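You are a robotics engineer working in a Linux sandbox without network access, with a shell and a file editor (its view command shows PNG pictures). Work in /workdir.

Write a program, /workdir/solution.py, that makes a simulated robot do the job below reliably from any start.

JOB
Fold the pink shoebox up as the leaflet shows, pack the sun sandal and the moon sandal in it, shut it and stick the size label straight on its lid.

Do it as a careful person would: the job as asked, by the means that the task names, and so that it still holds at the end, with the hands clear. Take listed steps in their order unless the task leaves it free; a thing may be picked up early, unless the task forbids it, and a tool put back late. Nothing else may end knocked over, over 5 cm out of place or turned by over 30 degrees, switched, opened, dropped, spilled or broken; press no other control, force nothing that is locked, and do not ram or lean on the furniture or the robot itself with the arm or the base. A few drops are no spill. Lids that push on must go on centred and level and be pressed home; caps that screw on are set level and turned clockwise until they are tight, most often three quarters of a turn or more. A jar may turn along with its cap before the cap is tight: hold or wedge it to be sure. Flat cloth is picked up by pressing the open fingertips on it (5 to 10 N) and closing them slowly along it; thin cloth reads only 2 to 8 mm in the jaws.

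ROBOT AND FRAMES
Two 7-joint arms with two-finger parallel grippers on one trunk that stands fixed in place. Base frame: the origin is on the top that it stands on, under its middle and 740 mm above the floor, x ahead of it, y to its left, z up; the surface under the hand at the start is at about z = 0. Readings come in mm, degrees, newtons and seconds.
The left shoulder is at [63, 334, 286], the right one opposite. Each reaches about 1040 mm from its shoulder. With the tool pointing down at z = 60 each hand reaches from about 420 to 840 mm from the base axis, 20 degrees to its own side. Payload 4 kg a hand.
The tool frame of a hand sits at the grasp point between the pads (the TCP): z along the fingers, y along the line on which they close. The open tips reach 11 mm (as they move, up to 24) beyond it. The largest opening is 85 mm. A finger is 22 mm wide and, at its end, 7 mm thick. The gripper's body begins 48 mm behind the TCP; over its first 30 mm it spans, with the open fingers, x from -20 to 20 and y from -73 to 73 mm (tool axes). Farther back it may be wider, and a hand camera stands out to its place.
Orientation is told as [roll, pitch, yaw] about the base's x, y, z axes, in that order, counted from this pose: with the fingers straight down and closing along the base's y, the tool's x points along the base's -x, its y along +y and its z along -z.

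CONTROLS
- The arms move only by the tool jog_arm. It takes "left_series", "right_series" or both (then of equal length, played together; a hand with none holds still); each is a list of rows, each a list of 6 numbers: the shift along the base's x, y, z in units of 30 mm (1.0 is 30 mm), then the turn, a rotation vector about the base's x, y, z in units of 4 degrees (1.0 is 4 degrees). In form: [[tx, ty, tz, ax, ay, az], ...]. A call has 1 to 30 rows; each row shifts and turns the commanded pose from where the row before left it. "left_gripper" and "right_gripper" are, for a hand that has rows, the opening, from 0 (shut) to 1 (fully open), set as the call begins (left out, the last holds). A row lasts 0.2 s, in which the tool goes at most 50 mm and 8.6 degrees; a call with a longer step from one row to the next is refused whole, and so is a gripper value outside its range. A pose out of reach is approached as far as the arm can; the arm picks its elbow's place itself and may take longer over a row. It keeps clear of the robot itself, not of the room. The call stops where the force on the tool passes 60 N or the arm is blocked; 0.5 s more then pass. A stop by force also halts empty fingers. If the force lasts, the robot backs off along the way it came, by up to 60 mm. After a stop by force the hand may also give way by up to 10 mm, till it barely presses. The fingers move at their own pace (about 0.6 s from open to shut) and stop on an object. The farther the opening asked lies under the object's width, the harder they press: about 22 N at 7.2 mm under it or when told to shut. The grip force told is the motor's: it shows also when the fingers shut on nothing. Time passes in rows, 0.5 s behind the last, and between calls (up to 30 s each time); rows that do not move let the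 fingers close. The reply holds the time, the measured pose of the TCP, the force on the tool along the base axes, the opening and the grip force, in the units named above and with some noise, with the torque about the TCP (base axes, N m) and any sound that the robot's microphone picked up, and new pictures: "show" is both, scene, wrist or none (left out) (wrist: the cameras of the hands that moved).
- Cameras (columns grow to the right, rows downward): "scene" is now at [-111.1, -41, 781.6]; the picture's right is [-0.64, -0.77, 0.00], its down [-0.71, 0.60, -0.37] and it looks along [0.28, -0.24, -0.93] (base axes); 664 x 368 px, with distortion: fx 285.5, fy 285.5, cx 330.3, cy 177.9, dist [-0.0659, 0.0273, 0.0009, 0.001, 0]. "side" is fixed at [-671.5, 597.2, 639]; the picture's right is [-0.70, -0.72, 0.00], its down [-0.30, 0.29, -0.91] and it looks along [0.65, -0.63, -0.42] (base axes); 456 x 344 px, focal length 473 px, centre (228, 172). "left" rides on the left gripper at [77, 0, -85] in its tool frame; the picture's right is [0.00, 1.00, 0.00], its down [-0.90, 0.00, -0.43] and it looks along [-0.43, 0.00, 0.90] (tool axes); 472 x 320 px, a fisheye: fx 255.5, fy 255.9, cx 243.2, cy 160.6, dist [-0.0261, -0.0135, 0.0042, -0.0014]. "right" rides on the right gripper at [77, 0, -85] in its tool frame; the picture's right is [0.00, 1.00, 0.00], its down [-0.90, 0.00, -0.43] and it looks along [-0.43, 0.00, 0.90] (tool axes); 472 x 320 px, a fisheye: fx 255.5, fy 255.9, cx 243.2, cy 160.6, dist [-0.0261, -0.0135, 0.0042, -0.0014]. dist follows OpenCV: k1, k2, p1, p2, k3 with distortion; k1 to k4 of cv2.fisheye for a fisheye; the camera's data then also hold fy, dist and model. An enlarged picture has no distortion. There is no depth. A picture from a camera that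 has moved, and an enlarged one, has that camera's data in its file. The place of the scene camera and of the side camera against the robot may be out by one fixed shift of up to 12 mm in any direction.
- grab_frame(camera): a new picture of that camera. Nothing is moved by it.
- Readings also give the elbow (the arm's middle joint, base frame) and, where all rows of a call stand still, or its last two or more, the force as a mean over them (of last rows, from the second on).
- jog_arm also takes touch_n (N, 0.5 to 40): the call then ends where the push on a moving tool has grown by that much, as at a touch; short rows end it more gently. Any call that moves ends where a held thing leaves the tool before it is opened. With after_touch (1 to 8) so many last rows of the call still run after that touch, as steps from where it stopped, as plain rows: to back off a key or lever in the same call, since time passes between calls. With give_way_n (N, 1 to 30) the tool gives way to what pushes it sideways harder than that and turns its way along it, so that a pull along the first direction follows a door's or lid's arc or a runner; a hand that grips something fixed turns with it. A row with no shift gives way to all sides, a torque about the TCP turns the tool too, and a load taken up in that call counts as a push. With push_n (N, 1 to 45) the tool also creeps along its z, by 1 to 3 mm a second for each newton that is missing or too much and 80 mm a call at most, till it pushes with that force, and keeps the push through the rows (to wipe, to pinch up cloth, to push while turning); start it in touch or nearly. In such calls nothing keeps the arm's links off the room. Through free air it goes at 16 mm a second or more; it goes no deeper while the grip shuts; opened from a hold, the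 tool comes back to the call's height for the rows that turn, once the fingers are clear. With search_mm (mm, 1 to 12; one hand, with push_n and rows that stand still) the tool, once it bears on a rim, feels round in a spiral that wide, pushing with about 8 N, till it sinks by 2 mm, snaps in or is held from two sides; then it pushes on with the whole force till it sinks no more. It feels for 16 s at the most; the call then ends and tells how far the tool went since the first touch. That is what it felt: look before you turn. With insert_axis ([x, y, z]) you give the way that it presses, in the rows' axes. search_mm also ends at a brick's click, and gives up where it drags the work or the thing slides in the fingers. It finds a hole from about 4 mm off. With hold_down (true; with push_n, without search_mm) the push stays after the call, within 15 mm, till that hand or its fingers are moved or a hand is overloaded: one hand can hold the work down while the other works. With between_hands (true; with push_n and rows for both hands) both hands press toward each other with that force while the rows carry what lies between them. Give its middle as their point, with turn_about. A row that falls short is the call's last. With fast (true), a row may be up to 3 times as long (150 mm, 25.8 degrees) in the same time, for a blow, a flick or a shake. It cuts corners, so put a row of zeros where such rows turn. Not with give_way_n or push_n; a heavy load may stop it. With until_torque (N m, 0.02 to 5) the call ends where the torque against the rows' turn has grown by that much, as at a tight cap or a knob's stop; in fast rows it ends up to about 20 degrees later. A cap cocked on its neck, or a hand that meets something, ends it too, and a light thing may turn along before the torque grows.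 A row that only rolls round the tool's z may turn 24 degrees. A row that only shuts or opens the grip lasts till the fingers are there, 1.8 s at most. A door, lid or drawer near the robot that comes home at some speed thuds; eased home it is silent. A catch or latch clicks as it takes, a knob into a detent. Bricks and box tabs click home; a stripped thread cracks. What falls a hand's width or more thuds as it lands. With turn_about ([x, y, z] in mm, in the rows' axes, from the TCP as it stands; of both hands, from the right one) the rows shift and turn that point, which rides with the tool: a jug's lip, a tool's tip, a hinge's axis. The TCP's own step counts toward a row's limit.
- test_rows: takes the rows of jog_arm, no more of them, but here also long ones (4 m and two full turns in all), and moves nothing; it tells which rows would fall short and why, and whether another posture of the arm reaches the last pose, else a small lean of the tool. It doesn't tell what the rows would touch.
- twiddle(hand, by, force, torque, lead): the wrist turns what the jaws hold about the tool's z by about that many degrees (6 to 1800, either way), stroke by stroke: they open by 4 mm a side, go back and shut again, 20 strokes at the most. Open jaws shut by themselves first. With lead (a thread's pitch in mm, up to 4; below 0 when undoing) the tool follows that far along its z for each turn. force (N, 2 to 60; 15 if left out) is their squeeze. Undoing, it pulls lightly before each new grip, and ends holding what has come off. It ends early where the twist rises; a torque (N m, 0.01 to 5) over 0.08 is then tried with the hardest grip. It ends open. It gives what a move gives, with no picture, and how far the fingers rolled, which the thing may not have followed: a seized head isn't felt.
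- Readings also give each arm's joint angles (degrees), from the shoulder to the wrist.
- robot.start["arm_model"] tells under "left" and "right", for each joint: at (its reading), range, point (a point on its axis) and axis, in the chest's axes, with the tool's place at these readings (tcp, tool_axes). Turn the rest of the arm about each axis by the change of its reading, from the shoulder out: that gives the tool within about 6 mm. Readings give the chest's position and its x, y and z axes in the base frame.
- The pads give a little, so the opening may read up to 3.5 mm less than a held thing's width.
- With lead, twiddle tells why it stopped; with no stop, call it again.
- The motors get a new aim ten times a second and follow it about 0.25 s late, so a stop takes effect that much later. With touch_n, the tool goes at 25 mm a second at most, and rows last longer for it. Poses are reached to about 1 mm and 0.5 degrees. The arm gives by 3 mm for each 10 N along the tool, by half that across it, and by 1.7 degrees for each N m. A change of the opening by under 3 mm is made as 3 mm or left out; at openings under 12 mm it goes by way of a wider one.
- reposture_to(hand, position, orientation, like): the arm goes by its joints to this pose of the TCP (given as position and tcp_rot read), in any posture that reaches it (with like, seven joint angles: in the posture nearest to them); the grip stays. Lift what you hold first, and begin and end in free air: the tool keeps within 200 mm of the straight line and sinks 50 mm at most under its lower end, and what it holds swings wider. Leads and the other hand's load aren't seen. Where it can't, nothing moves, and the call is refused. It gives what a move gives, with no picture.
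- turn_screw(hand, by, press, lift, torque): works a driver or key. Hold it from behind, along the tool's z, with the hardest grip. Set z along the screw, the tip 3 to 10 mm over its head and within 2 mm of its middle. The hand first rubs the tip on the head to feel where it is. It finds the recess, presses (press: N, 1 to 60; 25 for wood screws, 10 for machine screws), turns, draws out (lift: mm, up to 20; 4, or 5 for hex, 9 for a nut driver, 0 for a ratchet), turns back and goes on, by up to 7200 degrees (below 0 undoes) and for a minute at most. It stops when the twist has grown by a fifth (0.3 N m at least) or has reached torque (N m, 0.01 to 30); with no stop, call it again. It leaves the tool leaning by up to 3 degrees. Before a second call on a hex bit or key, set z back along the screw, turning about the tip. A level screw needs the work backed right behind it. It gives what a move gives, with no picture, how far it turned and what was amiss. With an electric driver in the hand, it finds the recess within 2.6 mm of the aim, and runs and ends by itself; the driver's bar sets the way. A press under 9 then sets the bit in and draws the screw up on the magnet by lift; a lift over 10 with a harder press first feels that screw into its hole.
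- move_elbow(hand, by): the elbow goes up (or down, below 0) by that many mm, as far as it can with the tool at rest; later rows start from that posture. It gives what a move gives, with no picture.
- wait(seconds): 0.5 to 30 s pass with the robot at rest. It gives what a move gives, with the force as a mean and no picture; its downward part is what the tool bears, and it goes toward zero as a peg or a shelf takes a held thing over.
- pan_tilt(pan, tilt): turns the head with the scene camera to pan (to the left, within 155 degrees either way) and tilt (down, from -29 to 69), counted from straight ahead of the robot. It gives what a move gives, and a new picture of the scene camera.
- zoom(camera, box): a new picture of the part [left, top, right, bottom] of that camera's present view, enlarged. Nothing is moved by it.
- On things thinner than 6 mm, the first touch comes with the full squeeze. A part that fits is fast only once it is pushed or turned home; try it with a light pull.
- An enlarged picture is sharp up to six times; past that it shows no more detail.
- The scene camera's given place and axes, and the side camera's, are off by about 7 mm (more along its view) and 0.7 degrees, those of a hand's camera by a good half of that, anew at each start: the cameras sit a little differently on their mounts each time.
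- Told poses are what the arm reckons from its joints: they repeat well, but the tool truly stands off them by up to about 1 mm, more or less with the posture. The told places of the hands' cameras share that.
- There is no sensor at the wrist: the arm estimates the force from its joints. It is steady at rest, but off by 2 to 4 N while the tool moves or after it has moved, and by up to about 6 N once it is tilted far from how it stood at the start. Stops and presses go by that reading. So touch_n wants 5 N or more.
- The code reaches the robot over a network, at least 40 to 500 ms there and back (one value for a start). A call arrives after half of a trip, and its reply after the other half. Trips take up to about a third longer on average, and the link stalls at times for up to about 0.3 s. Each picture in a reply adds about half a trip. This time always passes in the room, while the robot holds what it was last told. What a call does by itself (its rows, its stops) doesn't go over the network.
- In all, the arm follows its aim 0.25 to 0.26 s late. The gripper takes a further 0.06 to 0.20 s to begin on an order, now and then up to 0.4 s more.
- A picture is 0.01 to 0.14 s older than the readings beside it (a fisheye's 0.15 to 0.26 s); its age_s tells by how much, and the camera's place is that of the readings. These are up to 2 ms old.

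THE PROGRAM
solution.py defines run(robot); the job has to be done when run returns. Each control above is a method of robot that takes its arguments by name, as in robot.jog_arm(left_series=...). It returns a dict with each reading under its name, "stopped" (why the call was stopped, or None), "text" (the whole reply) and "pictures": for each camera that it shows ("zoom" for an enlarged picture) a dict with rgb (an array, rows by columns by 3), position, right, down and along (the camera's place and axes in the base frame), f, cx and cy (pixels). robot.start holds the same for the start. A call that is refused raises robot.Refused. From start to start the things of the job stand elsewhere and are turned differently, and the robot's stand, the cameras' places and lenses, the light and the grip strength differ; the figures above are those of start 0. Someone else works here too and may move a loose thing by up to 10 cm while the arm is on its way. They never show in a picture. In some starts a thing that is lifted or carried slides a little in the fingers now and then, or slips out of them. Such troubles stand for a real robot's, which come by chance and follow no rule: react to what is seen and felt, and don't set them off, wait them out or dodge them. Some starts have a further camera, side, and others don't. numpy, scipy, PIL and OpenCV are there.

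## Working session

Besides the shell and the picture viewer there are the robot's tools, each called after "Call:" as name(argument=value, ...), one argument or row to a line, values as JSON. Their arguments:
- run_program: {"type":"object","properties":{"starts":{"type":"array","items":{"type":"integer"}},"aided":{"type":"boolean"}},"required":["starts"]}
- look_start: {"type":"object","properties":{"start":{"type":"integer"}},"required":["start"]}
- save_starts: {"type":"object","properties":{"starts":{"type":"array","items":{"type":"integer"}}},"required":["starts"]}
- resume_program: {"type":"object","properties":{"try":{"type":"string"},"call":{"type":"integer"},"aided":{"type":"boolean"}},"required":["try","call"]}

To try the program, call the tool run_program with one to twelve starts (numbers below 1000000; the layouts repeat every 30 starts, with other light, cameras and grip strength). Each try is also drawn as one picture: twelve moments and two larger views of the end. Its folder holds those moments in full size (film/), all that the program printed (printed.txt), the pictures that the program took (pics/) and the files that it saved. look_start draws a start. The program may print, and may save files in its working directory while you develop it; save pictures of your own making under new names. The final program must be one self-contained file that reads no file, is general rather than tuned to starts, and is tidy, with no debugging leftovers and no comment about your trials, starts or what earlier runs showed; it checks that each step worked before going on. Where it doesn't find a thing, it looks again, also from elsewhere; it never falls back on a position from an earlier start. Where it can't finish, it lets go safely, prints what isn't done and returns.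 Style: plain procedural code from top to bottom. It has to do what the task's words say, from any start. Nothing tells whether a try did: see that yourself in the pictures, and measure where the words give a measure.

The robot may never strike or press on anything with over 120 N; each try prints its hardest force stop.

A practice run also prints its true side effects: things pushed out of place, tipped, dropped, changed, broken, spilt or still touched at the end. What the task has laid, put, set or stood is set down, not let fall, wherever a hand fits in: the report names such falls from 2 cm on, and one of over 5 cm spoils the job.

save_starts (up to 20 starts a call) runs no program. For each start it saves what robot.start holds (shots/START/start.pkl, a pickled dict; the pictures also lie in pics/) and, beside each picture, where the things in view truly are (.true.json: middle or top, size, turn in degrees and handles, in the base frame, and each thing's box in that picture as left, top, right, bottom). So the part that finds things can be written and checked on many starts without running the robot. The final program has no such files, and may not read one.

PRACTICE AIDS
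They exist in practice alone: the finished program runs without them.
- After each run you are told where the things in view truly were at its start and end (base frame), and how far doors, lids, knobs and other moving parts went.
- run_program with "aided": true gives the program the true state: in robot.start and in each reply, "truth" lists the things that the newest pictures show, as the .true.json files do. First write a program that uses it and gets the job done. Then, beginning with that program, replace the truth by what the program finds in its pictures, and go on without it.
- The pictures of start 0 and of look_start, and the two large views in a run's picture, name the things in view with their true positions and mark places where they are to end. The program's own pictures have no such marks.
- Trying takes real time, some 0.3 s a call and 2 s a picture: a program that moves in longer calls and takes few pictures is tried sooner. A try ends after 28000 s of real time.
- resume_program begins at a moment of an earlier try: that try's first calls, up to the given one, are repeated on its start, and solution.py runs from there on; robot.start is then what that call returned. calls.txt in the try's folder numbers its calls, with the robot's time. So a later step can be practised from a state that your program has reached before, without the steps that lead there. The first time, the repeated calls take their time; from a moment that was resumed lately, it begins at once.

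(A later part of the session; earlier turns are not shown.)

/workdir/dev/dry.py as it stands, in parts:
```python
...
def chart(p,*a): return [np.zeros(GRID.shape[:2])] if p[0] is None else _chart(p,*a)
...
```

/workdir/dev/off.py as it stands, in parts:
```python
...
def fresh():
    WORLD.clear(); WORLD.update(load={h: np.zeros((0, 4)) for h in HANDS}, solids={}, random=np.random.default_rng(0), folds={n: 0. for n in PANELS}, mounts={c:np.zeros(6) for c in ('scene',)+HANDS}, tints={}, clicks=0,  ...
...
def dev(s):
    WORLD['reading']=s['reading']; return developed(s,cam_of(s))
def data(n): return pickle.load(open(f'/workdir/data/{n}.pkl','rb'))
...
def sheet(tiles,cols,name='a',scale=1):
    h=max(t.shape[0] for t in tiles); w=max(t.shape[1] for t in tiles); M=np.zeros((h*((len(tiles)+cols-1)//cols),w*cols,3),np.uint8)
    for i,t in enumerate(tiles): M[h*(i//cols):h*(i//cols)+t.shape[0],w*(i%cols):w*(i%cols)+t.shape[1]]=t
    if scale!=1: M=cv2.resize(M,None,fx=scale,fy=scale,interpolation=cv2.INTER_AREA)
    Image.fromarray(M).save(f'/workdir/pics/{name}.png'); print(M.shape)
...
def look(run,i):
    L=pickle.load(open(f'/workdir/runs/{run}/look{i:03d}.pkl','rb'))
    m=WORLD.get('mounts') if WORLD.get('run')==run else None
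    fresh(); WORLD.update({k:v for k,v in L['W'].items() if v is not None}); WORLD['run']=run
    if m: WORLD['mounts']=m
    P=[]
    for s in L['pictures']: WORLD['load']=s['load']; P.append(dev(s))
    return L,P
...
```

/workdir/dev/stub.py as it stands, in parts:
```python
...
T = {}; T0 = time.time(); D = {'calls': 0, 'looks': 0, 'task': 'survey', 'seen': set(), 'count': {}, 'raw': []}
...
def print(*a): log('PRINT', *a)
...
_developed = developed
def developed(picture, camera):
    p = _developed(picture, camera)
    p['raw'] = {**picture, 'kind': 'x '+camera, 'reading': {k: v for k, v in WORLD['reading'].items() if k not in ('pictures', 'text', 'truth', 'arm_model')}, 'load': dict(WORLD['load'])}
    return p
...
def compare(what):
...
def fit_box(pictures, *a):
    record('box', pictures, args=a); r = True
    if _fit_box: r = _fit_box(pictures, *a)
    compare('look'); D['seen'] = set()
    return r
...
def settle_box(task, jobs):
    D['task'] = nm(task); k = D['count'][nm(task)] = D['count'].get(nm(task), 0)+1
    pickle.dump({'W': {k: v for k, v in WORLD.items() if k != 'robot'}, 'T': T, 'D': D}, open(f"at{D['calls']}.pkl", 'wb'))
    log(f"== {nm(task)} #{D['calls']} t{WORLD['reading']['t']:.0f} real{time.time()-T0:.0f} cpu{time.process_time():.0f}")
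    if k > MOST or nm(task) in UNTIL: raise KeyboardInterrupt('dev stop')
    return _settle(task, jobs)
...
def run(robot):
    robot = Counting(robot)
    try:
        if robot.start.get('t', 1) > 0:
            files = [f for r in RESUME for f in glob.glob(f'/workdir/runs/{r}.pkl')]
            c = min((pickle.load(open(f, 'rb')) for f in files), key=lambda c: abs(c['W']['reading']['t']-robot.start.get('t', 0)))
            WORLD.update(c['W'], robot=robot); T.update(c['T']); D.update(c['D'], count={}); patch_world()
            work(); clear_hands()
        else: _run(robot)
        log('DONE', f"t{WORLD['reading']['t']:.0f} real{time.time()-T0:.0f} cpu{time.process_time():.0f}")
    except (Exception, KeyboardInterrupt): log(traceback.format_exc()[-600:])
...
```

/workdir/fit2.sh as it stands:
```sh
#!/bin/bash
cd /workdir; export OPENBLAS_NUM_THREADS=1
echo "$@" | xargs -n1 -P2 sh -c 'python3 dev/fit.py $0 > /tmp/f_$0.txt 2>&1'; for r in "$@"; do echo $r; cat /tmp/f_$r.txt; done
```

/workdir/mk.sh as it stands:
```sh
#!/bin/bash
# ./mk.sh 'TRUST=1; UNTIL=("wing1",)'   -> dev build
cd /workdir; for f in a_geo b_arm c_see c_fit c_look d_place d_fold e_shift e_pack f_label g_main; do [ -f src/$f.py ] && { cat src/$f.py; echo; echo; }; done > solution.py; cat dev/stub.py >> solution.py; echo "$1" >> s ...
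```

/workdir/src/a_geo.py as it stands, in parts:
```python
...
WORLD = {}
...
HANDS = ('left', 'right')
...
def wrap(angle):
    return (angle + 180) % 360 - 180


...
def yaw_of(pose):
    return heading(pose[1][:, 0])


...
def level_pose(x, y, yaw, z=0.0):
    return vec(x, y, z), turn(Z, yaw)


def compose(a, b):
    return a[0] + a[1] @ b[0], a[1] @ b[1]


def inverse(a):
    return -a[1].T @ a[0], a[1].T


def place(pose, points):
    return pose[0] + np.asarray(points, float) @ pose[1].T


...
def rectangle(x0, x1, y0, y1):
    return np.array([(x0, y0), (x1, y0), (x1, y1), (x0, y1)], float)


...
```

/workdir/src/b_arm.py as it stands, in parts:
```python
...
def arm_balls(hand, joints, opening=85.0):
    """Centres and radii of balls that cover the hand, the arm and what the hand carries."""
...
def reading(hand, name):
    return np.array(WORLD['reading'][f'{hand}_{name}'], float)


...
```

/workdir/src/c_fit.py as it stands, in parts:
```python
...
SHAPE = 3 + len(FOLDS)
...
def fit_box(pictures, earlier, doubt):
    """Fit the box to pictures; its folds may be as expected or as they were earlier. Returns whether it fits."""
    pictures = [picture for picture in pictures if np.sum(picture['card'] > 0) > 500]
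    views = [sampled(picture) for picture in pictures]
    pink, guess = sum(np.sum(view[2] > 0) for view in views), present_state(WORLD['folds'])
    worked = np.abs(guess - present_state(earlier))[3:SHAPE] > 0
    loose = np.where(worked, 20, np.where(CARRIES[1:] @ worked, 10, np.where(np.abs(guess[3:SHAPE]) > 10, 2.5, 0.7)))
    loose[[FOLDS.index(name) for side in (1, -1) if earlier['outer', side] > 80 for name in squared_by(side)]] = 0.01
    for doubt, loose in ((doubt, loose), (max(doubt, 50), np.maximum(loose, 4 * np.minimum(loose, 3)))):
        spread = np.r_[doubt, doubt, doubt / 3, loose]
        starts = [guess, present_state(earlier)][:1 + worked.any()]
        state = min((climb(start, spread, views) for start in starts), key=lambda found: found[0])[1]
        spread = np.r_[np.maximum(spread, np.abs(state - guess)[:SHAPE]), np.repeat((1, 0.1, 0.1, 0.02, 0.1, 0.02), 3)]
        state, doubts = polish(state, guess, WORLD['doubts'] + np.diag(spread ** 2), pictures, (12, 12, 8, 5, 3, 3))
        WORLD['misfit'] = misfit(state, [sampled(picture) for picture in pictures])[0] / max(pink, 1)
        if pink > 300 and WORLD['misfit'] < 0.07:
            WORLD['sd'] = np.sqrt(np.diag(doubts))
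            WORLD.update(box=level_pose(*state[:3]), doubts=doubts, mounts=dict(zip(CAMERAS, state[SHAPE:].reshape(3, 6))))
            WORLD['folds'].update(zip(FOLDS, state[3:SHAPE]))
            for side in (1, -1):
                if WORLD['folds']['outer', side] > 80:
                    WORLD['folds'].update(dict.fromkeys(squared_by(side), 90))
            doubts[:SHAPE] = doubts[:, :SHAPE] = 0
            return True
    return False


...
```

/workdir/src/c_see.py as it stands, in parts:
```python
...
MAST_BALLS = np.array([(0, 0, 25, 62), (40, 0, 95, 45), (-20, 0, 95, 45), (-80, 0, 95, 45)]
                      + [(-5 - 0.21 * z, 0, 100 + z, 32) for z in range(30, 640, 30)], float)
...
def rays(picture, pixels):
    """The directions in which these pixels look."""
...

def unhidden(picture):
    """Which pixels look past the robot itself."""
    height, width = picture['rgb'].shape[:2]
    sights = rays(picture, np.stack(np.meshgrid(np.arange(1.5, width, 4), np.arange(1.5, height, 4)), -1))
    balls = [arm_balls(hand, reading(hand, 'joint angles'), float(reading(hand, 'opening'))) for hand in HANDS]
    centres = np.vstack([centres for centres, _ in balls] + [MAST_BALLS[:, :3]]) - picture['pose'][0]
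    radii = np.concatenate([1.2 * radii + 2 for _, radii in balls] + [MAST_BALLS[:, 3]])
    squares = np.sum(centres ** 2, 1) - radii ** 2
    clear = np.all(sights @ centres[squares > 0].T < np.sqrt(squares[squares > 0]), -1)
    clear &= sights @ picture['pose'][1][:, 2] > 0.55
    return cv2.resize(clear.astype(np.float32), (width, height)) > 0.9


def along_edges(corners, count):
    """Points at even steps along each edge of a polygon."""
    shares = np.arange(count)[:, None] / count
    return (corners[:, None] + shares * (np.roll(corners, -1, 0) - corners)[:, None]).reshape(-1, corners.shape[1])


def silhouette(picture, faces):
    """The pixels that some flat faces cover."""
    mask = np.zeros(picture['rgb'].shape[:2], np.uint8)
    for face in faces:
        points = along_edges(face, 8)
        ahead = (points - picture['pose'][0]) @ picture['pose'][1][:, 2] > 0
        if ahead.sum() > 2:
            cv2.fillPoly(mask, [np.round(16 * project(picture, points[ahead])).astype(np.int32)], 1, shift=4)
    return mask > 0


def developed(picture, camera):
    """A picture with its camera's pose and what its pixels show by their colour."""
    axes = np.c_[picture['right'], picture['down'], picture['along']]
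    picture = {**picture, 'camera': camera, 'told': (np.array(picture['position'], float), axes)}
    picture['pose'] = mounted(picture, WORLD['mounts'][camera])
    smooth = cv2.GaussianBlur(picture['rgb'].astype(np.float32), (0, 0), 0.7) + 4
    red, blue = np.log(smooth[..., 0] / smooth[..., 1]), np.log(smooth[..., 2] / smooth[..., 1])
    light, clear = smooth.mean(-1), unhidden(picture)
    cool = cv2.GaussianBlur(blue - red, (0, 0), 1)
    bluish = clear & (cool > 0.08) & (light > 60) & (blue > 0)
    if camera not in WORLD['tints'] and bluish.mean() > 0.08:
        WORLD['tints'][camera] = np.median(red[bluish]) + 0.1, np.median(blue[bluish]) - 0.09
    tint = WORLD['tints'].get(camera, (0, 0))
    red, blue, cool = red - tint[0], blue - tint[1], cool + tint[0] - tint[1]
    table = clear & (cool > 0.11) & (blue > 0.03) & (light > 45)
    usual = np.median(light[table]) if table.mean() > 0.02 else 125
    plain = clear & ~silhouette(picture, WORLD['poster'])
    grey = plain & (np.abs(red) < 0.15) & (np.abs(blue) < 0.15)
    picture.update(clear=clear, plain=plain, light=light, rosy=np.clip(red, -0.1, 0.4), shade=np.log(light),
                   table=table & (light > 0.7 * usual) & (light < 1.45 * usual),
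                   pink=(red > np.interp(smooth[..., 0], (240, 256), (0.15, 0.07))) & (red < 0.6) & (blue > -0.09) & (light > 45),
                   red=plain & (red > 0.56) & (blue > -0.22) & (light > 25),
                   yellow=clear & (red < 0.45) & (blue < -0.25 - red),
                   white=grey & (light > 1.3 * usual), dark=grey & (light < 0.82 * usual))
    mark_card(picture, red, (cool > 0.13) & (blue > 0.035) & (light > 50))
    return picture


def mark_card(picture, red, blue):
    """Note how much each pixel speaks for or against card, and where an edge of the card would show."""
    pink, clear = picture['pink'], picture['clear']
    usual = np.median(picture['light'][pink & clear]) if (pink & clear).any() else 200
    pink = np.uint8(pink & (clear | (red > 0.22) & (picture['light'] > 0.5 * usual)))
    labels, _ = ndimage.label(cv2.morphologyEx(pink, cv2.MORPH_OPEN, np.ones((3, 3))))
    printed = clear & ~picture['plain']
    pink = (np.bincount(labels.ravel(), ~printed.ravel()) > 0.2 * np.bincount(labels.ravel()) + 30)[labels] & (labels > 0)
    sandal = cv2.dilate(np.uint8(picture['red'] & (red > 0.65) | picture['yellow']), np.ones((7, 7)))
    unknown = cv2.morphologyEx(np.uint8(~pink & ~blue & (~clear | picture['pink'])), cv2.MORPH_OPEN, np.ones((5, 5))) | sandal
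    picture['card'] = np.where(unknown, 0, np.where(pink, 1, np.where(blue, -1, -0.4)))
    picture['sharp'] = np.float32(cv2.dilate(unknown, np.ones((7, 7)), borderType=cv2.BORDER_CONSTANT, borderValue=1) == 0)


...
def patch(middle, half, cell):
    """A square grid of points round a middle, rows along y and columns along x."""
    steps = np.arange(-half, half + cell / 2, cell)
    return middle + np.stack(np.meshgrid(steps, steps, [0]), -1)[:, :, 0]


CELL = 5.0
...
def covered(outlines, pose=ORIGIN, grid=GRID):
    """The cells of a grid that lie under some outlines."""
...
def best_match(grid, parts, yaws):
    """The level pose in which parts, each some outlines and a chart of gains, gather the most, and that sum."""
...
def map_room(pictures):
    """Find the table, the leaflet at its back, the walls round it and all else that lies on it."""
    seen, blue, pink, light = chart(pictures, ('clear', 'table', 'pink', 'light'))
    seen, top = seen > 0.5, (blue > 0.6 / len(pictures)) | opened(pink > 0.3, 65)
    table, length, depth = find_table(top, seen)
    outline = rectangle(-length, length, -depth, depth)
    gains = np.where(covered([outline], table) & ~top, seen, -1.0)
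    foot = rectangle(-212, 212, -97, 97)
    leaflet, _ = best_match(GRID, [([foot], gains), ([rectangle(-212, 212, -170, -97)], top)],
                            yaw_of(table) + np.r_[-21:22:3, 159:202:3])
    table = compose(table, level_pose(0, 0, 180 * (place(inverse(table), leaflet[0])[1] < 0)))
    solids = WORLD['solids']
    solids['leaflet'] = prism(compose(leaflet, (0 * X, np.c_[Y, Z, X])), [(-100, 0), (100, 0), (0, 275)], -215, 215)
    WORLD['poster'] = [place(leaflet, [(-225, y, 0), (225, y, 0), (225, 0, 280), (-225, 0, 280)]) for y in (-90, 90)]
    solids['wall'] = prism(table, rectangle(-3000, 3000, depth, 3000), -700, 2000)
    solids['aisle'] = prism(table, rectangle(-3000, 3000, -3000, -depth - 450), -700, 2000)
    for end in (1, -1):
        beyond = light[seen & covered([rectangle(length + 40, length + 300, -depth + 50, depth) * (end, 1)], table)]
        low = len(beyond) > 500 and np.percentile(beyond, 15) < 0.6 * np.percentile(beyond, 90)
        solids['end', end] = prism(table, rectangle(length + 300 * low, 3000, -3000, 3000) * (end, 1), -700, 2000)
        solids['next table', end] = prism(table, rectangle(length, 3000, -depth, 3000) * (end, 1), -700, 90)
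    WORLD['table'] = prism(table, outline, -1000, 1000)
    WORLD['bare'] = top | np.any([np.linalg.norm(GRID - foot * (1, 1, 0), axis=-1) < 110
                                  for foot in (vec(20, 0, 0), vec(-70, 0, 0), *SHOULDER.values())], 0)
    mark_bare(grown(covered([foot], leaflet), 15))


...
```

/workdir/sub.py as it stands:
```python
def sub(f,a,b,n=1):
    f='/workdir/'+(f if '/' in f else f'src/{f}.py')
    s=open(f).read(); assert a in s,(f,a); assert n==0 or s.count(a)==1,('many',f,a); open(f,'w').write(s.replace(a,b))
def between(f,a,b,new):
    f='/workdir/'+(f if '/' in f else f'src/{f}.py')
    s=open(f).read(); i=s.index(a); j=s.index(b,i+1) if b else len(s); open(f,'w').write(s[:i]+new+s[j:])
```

View /workdir/pics/a.png

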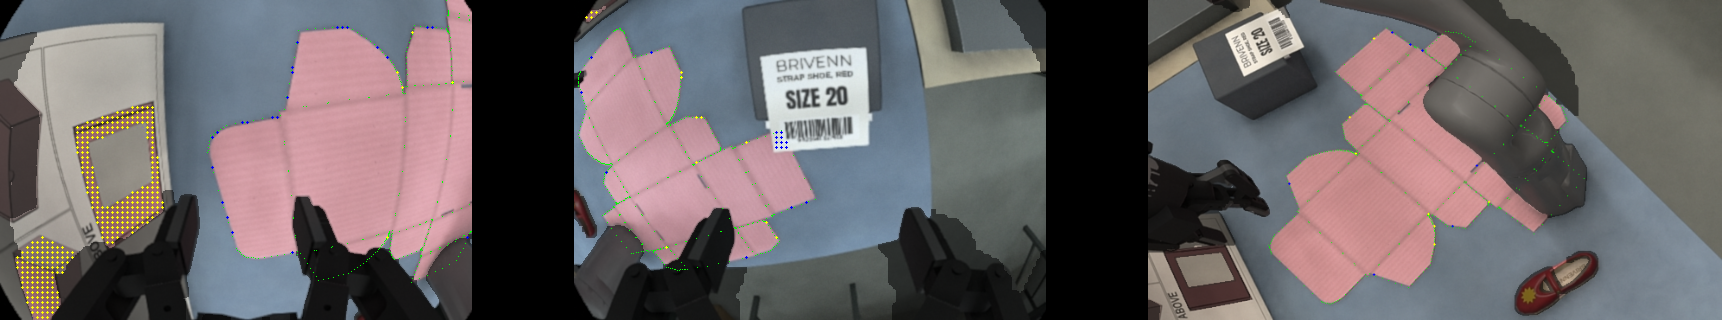

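```bash
cd /workdir && grep -n "silhouette\|unhidden\|along_edges" src/*.py dev/*.py | cut -c1-140; python3 - <<'EOF'
from sub import *
between('c_see','def unhidden(picture):','def along_edges(','''def hidden_parts(picture):
    """Which pixels look past the robot itself, and which look toward the leaflet."""
    height, width = picture['rgb'].shape[:2]
    sights = rays(picture, np.stack(np.meshgrid(np.arange(1.5, width, 4), np.arange(1.5, height, 4)), -1))
    balls = [arm_balls(hand, reading(hand, 'joint angles'), float(reading(hand, 'opening'))) for hand in HANDS]
    centres = np.vstack([centres for centres, _ in balls] + [MAST_BALLS[:, :3]]) - picture['pose'][0]
    radii = np.concatenate([1.2 * radii + 2 for _, radii in balls] + [MAST_BALLS[:, 3]])
    squares = np.sum(centres ** 2, 1) - radii ** 2
    clear = np.all(sights @ centres[squares > 0].T < np.sqrt(squares[squares > 0]), -1)
    clear &= sights @ picture['pose'][1][:, 2] > 0.55
    printed = np.zeros_like(clear)
    for face in WORLD['poster']:
        corners = face - picture['pose'][0]
        printed |= np.abs(np.sign(sights @ np.cross(corners, np.roll(corners, -1, 0)).T).sum(-1)) == 4
    return [cv2.resize(np.float32(mask), (width, height)) > 0.9 for mask in (clear, printed)]


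''')
between('c_see','def silhouette(','def developed(','')
sub('c_see',"light, clear = smooth.mean(-1), unhidden(picture)","light, (clear, printed) = smooth.mean(-1), hidden_parts(picture)")
sub('c_see',"plain = clear & ~silhouette(picture, WORLD['poster'])","plain = clear & ~printed")
sub('c_see',"picture.update(clear=clear, plain=plain,","picture.update(clear=clear, printed=printed,")
sub('c_see',"    printed = clear & ~picture['plain']\n    pink = (np.bincount(labels.ravel(), ~printed.ravel()) > 0.2 * np.bincount(labels.ravel()) + 30)[labels] & (labels > 0)\n",
"    real = np.bincount(labels.ravel(), ~picture['printed'].ravel()) > 0.2 * np.bincount(labels.ravel()) + 30\n    pink = real[labels] & (labels > 0)\n")
sub('c_fit',"        if pink > 300 and WORLD['misfit'] < 0.07:","        confirmed = np.abs(state - guess)[:3].max() < 3 and np.abs(state - guess)[:SHAPE].max() < 8\n        if pink > 300 and WORLD['misfit'] < (0.2 if confirmed else 0.07):")
s=open('dev/stub.py').read()
s=s.replace("pickle.dump({'W': {k: v for k, v in WORLD.items() if k != 'robot'},","pickle.dump({'W': {**WORLD, 'robot': 0, 'plan': {(t[0].__name__, *t[1:]): v for t, v in WORLD['plan'].items()}},")
s=s.replace("WORLD.update(c['W'], robot=robot);","WORLD.update(c['W'], robot=robot, plan={(globals()[t[0]], *t[1:]): v for t, v in c['W']['plan'].items()});")
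s=s.replace("    compare('look'); D['seen'] = set()","    compare('look' if r else f\"REJECT{WORLD['misfit']:.2f}_\"); D['seen'] = set()")
open('dev/stub.py','w').write(s)
EOF
grep -n "plain" src/*.py | cut -c1-120; python3 dev/fit.py 060_start1 -v | cut -c1-200 | head -8; ./fit2.sh 059_start0 059_start5 | tail -30
```

```text
src/c_see.py:49:def unhidden(picture):
src/c_see.py:62:def along_edges(corners, count):
src/c_see.py:68:def silhouette(picture, faces):
src/c_see.py:72:        points = along_edges(face, 8)
src/c_see.py:86:    light, clear = smooth.mean(-1), unhidden(picture)
src/c_see.py:95:    plain = clear & ~silhouette(picture, WORLD['poster'])
src/d_place.py:13:    points = np.vstack([place(pose, at_height(along_edges(PANELS[name][3], 3), 0)) for folds in changes
dev/off.py:41:        pts=place(pose,at_height(along_edges(PANELS[n][3],6),CARD/2)); ok=(pts-p['pose'][0])@p['pose'][1][:,2]>10
src/c_fit.py:55:    """How many lines of sight speak plainly against a state, and how much more by their shade."""
src/c_see.py:88:    plain = clear & ~printed
src/c_see.py:89:    grey = plain & (np.abs(red) < 0.15) & (np.abs(blue) < 0.15)
src/c_see.py:93:                   red=plain & (red > 0.56) & (blue > -0.22) & (light > 25),
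2 survey  [ 0.5 -0.3 -0.3] sd [0.8 0.8 0.3] mis0.012 0.2s 
mounts [0. 0. 0. 0. 0. 0.] [-0.  -0.6 -3.5  0.1  0.   0. ] [ 0.6 -2.8  2.6  0.2  0.1  0.1]
3 survey  [ 0.5 -0.3 -0.3] sd [0.8 0.8 0.3] mis0.012 0.1s 
11 front_wall  [ 1.6 -0.5  0.1] sd [1.1 1.3 0.3] mis0.059 0.1s 
12 front_wall  [1.2 1.1 0. ] sd [1.  1.  0.3] mis0.016 0.1s 
13 front_wall  [ 1.9 -1.   0.1] sd [1.1 1.2 0.3] mis0.068 0.1s 
14 front_wall  [ 1.4  0.8 -0. ] sd [1.1 1.  0.3] mis0.011 0.1s 
15 front_wall  [ 2.  -1.2  0.1] sd [1.  1.2 0.2] mis0.073 0.1s 
059_start0
mounts [0. 0. 0. 0. 0. 0.] [-1.2 -0.4  2.4  0.  -0.1 -0.2] [ 0.2 -2.1  7.1  0.1 -0.   0.1]
26 front_wall  [0.8 2.5 0.2] sd [1.  1.1 0.2] mis0.008 0.1s 
43 earfr-1  [-0.6  3.4  0.1] sd [1.2 1.3 0.3] mis0.013 0.1s 
54 side_roll1  [-0.3 -0.8 -0.1] sd [0.8 0.9 0.2] mis0.006 0.9s fe++18(7) be++34(6)
56 side_roll1  [0.5 0.7 0. ] sd [0.8 0.8 0.2] mis0.007 0.7s be-+8(4)
62 packsu  [-2.4  1.6 -0.7] sd [0.9 0.9 0.3] mis0.007 0.1s 
rms [0.9 1.  0.2] mean [-0.4  0.4 -0.1] fold rms 1.63 n 61 cpu 10 mounts [-1.3  7.3 12.4 -0.3  0.1 -0.5] [-1.4 -0.   2.8  0.  -0.3  0.4] [-0.3 -2.5  7.8  0.  -0.3  0.7]
059_start5
mounts [0. 0. 0. 0. 0. 0.] [-1.  -0.8 -2.2  0.  -0.  -0.1] [ 1.  -0.7  1.8 -0.1  0.1  0.1]
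33 side_roll1  [-0.5 -0.6 -0.2] sd [0.8 0.9 0.2] mis0.012 0.9s be-+23(10)
rms [0.8 0.6 0.2] mean [-0.2 -0.1 -0.1] fold rms 1.39 n 34 cpu 7 mounts [-6.1  1.6 -7.2  0.2 -0.1  0.5] [-2.4 -0.9 -3.7 -0.   0.3 -0.3] [ 0.9 -1.4  0.2 -0.3  0.1 -0.3]
```

```bash
cd /workdir && cat > /tmp/x.py <<'EOF'
exec(open('dev/off.py').read())
L,P=look('060_start1',15)
print(WORLD['poster'], WORLD['solids']['leaflet']['pose'], L['T']['leaflet'])
t=[]
for p in P:
    im=p['rgb'].copy(); im[p['printed'],1]=200; t.append(im)
sheet(t,3)
EOF
python3 /tmp/x.py
```

```text
[array([[ 303.2,   62.7,    0. ],
       [ 587.2, -286.3,    0. ],
       [ 657. , -229.5,  280. ],
       [ 373. ,  119.5,  280. ]]), array([[ 442.8,  176.3,    0. ],
       [ 726.8, -172.7,    0. ],
       [ 657. , -229.5,  280. ],
       [ 373. ,  119.5,  280. ]])] (array([515., -55.,   0.]), array([[ 0.8,  0. ,  0.6],
       [ 0.6,  0. , -0.8],
       [ 0. ,  1. ,  0. ]])) {'name': 'leaflet', 'centre': [502.0, -64.0, 133.0], 'size': [420.0, 193.0, 265.0], 'yaw': -51.0, 'tilt': 0, 'foot_top_z': [0.0, 265.0]}
(370, 1992, 3)
```

View /workdir/pics/a.png

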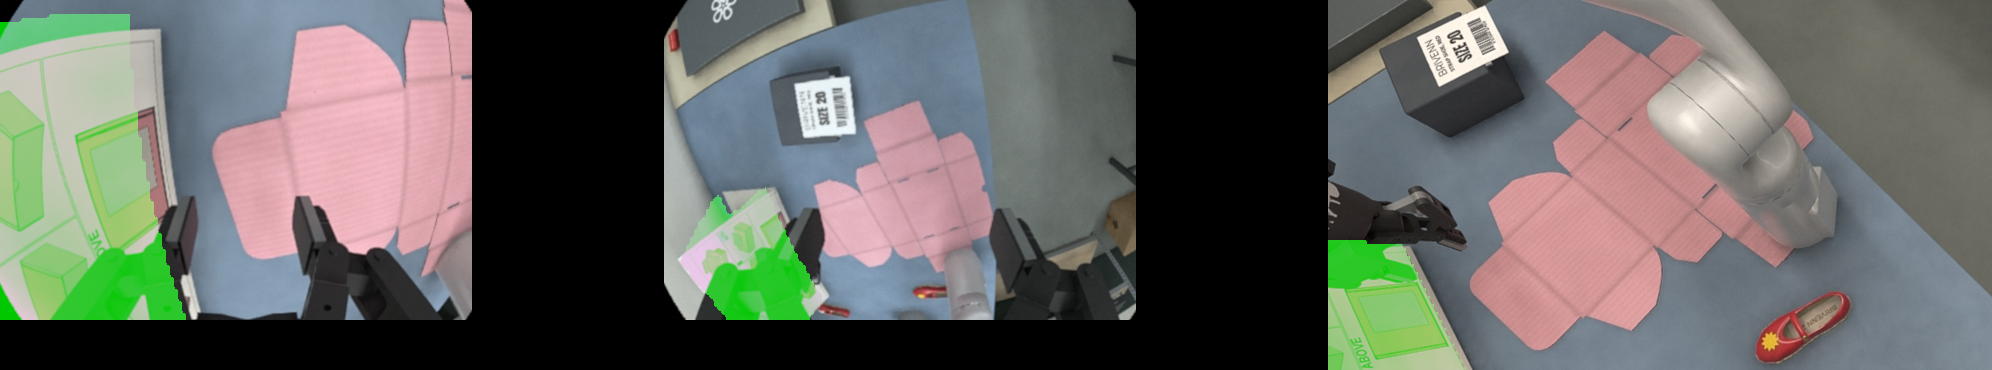

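```bash
cd /workdir && cat > /tmp/x.py <<'EOF'
exec(open('dev/off.py').read())
for n in map(int,sys.argv[1:]):
    fresh(); S=data(n); T=S[-1]['truth']; P=[dev(s) for s in S if not s['kind'].startswith('zoom')]
    if 'leaflet' not in T: continue
    map_room(P); l=WORLD['solids']['leaflet']['pose']; lp=(l[0],np.c_[l[1][:,2],l[1][:,0],Z])
    e=place(inverse(lp),T['leaflet']['centre'])
    g=patch(lp[0],330,CELL); seen,blue,pink=chart(P,('clear','table','pink'),g)
    p2,_=best_match(g,[([rectangle(-212,212,-97,-20)],0.5*seen-blue)],yaw_of(lp)+np.arange(-3,4,1.5))
    prof=[round(float(blue[covered([rectangle(-200,200,y-2,y+2)],lp,g)].mean()),1) for y in range(-130,-75,5)]
    print(n,e[:2],round(wrap(2*(T['leaflet']['yaw']-yaw_of(lp)))/2),prof)
EOF
export OPENBLAS_NUM_THREADS=1; (python3 /tmp/x.py 0 1 2 4 5 6 7 8 > /tmp/o1 &); python3 /tmp/x.py 10 11 12 13 14 15 16 17; sleep 1; cat /tmp/o1
```

```text
10 [ -0.4 -28.3] -1 [0.7, 0.4, 0.3, 0.2, 0.1, 0.1, 0.1, 0.0, 0.0, 0.0, 0.0]
11 [-39.5 -10.6] -3 [1.0, 0.9, 0.9, 0.6, 0.4, 0.2, 0.2, 0.1, 0.0, 0.0, 0.0]
12 [-15.4 -16.2] -2 [0.9, 0.9, 0.8, 0.6, 0.4, 0.2, 0.0, 0.0, 0.0, 0.0, 0.0]
13 [ -1.6 -21.3] 0 [1.0, 1.0, 0.7, 0.3, 0.2, 0.2, 0.1, 0.0, 0.0, 0.0, 0.0]
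14 [ -2.  -10.8] -1 [1.0, 1.0, 1.0, 0.8, 0.5, 0.4, 0.3, 0.1, 0.0, 0.0, 0.0]
15 [-24.3  -4.3] 0 [1.0, 1.0, 0.9, 0.8, 0.7, 0.6, 0.2, 0.0, 0.0, 0.0, 0.0]
16 [  3.7 -13.8] 2 [1.0, 0.9, 0.7, 0.5, 0.3, 0.1, 0.0, 0.0, 0.0, 0.0, 0.0]
17 [ -5.4 -22.2] -2 [0.9, 0.8, 0.4, 0.2, 0.2, 0.1, 0.0, 0.0, 0.0, 0.0, 0.0]
0 [  6.2 -19.9] 2 [1.0, 1.0, 0.9, 0.7, 0.4, 0.2, 0.1, 0.0, 0.0, 0.0, 0.0]
1 [  2.6 -18.9] 0 [1.0, 1.0, 0.9, 0.7, 0.4, 0.2, 0.0, 0.0, 0.0, 0.0, 0.0]
2 [-6. -1.] 0 [0.8, 0.9, 0.9, 0.9, 0.9, 0.7, 0.3, 0.0, 0.0, 0.0, 0.0]
4 [ -4.8 -23.3] 2 [0.9, 0.7, 0.5, 0.3, 0.2, 0.1, 0.0, 0.0, 0.0, 0.0, 0.0]
5 [ -2.4 -10. ] 0 [1.0, 1.0, 0.9, 0.9, 0.5, 0.2, 0.0, 0.0, 0.0, 0.0, 0.0]
6 [-17.4  -7.2] -1 [0.8, 0.8, 0.9, 0.9, 0.8, 0.4, 0.1, 0.0, 0.0, 0.0, 0.0]
7 [ 0.5 -9. ] 1 [0.5, 0.6, 0.7, 0.8, 0.7, 0.5, 0.2, 0.0, 0.0, 0.0, 0.0]
8 [-4.9 -9.2] 0 [0.9, 0.9, 0.9, 0.9, 0.8, 0.3, 0.1, 0.0, 0.0, 0.0, 0.0]
```

```bash
cd /workdir && python3 - <<'EOF'
from sub import *
sub('c_see',"    table = compose(table, level_pose(0, 0, 180 *","    hem = covered([rectangle(-200, 200, -135, -97)], leaflet)\n    leaflet = compose(leaflet, level_pose(0, -38 * np.mean(seen[hem] & (blue + pink < 0.5)[hem]), 0))\n    table = compose(table, level_pose(0, 0, 180 *")
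sub('c_see',"(-225, y, 0), (225, y, 0), (225, 0, 280), (-225, 0, 280)]) for y in (-90, 90)]","(-235, y, 0), (235, y, 0), (235, 0, 285), (-235, 0, 285)]) for y in (-100, 100)]")
sub('c_see',"> 0.2 * np.bincount(labels.ravel()) + 30","> 0.3 * np.bincount(labels.ravel()) + 30")
EOF
export OPENBLAS_NUM_THREADS=1; (python3 /tmp/x.py 0 1 2 4 5 6 7 8 > /tmp/o1 &); python3 /tmp/x.py 10 11 12 13 14 15 16 17 | cut -d']' -f1 | tr '\n' ' '; sleep 1; cat /tmp/o1| cut -d']' -f1 | tr '\n' ' '; ./mk.sh 'TRUST=1; MOST=4'
```

```text
10 [-0.4 -4.4 11 [-39.5   4.2 12 [-15.4  -0.4 13 [-1.6 -1.3 14 [-2.   1.3 15 [-24.3   2.4 16 [3.7 2.3 17 [-5.4 -1.4 0 [ 6.2 -4.4 1 [ 2.6 -2.4 2 [-6.   9.6 4 [-4.8 -0.6 5 [-2.4  3.5 6 [-17.4   1.9 7 [0.5 3.8 8 [-4.9  4.9 
```

```bash
cd /workdir && sed -i 's/(0, 275)\], -215, 215)/(0, 275)], -225, 225)/' src/c_see.py && ./mk.sh 'TRUST=1; MOST=4'
```

```text
(no output)
```

Call:
run_program(
  starts=[1,5],
  aided=true,
)

```text
start 1: the program ran to its end; ended at 1448 s after 672 calls; force stops 0; side effects: tb label is still touched; picture: runs/061_start1/film.png
truly, at the start (base frame, mm): pink shoebox middle [233.0, -439.0, 1.0], turned -37.0 degrees; sun sandal middle [34.0, -117.0, 14.0], turned -53.0 degrees; pink shoebox inside top [236.0, -436.0, 2.0], turned -37.0 degrees; moon sandal middle [160.0, -142.0, 14.0], turned -43.0 degrees; size label middle [514.0, -546.0, 75.0], turned -55.0 degrees; leaflet middle [502.0, -64.0, 133.0], turned -51.0 degrees; pink shoebox right wall top middle [360.0, -535.0, 1.0], turned to 0.0 degrees (shut 90.0, open 0.0); pink shoebox right outer wall middle [331.0, -513.0, 1.0], turned to -0.0 degrees (shut 90.0, open 0.0); pink shoebox right inner wall middle [388.0, -557.0, 1.0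], turned to 0.0 degrees (shut 90.0, open 0.0); pink shoebox right back ear middle [379.0, -433.0, 1.0], turned to 0.0 degrees (shut 90.0, open 0.0); label feeder middle [545.0, -525.0, 38.0], turned -55.0 degrees; pink shoebox right front ear middle [267.0, -581.0, 1.0], turned to -0.0 degrees (shut 90.0, open 0.0); pink shoebox tuck flap middle [400.0, -219.0, 1.0], turned to -0.0 degrees (shut 90.0, open 0.0); pink shoebox right lid wing middle [431.0, -353.0, 1.0], turned to 0.0 degrees (shut 90.0, open 0.0); pink shoebox back wall middle [290.0, -364.0, 1.0], turned to -0.0 degrees (shut 90.0, open 0.0); pink shoebox front wall middle [177.0, -514.0, 1.0], turned to 0.0 degrees (shut 90.0, open 0.0)
truly, at the end (base frame, mm): pink shoebox middle [338.0, -358.0, 1.0], turned -23.0 degrees; sun sandal middle [355.0, -328.0, 16.0], turned 67.0 degrees; pink shoebox inside top [340.0, -354.0, 2.0], turned -23.0 degrees; moon sandal middle [331.0, -387.0, 16.0], turned 63.0 degrees; size label middle [377.0, 143.0, 199.0], turned 58.0 degrees; leaflet middle [485.0, -65.0, 133.0], turned -53.0 degrees; orange t-shirt middle [-176.0, 183.0, 26.0], its own corners (two of the hem, then the upper outer ends) [[-158.0, 190.0, 1.0], [-223.0, 207.0, 1.0], [-264.0, 218.0, 5.0], [-78.0, 179.0, 1.0]], the middle of its top edge [-258.0, 264.0, 1.0], 24% lying open
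truly, parts that move: pink shoebox right wall top turns from 90 (shut) to 0 (open) degrees: 0 at the start, 0 to 95.9 on the way, 93.4 at the end; pink shoebox right outer wall turns from 90 (shut) to 0 (open) degrees: -0 at the start, -0.1 to 90.5 on the way, 89.6 at the end; pink shoebox right inner wall turns from 90 (shut) to 0 (open) degrees: 0 at the start, 0 to 139.5 on the way, 86 at the end; pink shoebox right back ear turns from 90 (shut) to 0 (open) degrees: 0 at the start, -3.6 to 148.5 on the way, 89.6 at the end; pink shoebox right front ear turns from 90 (shut) to 0 (open) degrees: -0 at the start, -74.2 to 146.6 on the way, 89.5 at the end; pink shoebox tuck flap turns from 90 (shut) to 0 (open) degrees: -0 at the start, -0 to 141.4 on the way, 88.2 at the end; pink shoebox right lid wing turns from 90 (shut) to 0 (open) degrees: 0 at the start, -1.6 to 164.3 on the way, 95.9 at the end; pink shoebox back wall turns from 90 (shut) to 0 (open) degrees: -0 at the start, -0.1 to 136.5 on the way, 90.6 at the end

start 5: the program ran to its end; ended at 1364 s after 628 calls; force stops 0; side effects: tb label is still touched; picture: runs/061_start5/film.png
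truly, at the start (base frame, mm): pink shoebox middle [270.0, -400.0, 1.0], turned -24.0 degrees; sun sandal middle [291.0, -60.0, 14.0], turned 99.0 degrees; pink shoebox inside top [271.0, -396.0, 2.0], turned -24.0 degrees; moon sandal middle [152.0, -174.0, 14.0], turned -40.0 degrees; size label middle [596.0, -519.0, 75.0], turned -71.0 degrees; leaflet middle [611.0, -85.0, 133.0], turned -48.0 degrees; pink shoebox tuck flap middle [383.0, -148.0, 1.0], turned to -0.0 degrees (shut 90.0, open 0.0); pink shoebox lid middle [346.0, -229.0, 1.0], turned to 0.0 degrees (shut 90.0, open 0.0); pink shoebox right lid wing middle [443.0, -272.0, 1.0], turned to 0.0 degrees (shut 90.0, open 0.0); pink shoebox left lid wing middle [250.0, -185.0, 1.0], turned to 0.0 degrees (shut 90.0, open 0.0); pink shoebox right wall top middle [414.0, -465.0, 1.0], turned to 0.0 degrees (shut 90.0, open 0.0); pink shoebox right inner wall middle [447.0, -480.0, 1.0], turned to 0.0 degrees (shut 90.0, open 0.0); pink shoebox right outer wall middle [381.0, -450.0, 1.0], turned to -0.0 degrees (shut 90.0, open 0.0); pink shoebox right back ear middle [410.0, -362.0, 1.0], turned to 0.0 degrees (shut 90.0, open 0.0); pink shoebox right front ear middle [335.0, -530.0, 1.0], turned to -0.0 degrees (shut 90.0, open 0.0); pink shoebox back wall middle [308.0, -314.0, 1.0], turned to -0.0 degrees (shut 90.0, open 0.0)
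truly, at the end (base frame, mm): pink shoebox middle [338.0, -378.0, 1.0], turned -32.0 degrees; sun sandal middle [359.0, -357.0, 16.0], turned -128.0 degrees; pink shoebox inside top [340.0, -374.0, 2.0], turned -32.0 degrees; moon sandal middle [328.0, -402.0, 16.0], turned 56.0 degrees; size label middle [470.0, -512.0, 310.0], turned 51.0 degrees; pink shoebox right wall top middle [411.0, -423.0, 69.0], turned to 95.0 degrees (shut 90.0, open 0.0); pink shoebox right lid wing middle [404.0, -418.0, 41.0], turned to 95.5 degrees (shut 90.0, open 0.0); pink shoebox right outer wall middle [413.0, -424.0, 35.0], turned to 89.6 degrees (shut 90.0, open 0.0); pink shoebox right inner wall middle [409.0, -422.0, 35.0], turned to 84.4 degrees (shut 90.0, open 0.0); pink shoebox right front ear middle [393.0, -452.0, 34.0], turned to 89.5 degrees (shut 90.0, open 0.0); pink shoebox right back ear middle [428.0, -395.0, 33.0], turned to 89.6 degrees (shut 90.0, open 0.0); pink shoebox lid middle [338.0, -377.0, 67.0], turned to 91.4 degrees (shut 90.0, open 0.0); label feeder middle [630.0, -506.0, 38.0], turned -71.0 degrees; pink shoebox front wall middle [306.0, -429.0, 35.0], turned to 89.5 degrees (shut 90.0, open 0.0); pink shoebox tuck flap middle [307.0, -427.0, 34.0], turned to 88.1 degrees (shut 90.0, open 0.0); pink shoebox back wall middle [369.0, -327.0, 35.0], turned to 90.6 degrees (shut 90.0, open 0.0)
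truly, parts that move: pink shoebox tuck flap turns from 90 (shut) to 0 (open) degrees: -0 at the start, -0.1 to 142.3 on the way, 88.1 at the end; pink shoebox lid turns from 90 (shut) to 0 (open) degrees: 0 at the start, -88.7 to 91.5 on the way, 91.4 at the end; pink shoebox right lid wing turns from 90 (shut) to 0 (open) degrees: 0 at the start, -6.5 to 163.6 on the way, 95.5 at the end; pink shoebox left lid wing turns from 90 (shut) to 0 (open) degrees: 0 at the start, -1.6 to 166.7 on the way, 97.5 at the end; pink shoebox right wall top turns from 90 (shut) to 0 (open) degrees: 0 at the start, -0.2 to 96.4 on the way, 95 at the end; pink shoebox right inner wall turns from 90 (shut) to 0 (open) degrees: 0 at the start, 0 to 139.9 on the way, 84.4 at the end; pink shoebox right outer wall turns from 90 (shut) to 0 (open) degrees: -0 at the start, -0.1 to 90.4 on the way, 89.6 at the end; pink shoebox right back ear turns from 90 (shut) to 0 (open) degrees: 0 at the start, -2.8 to 146.5 on the way, 89.6 at the end
```

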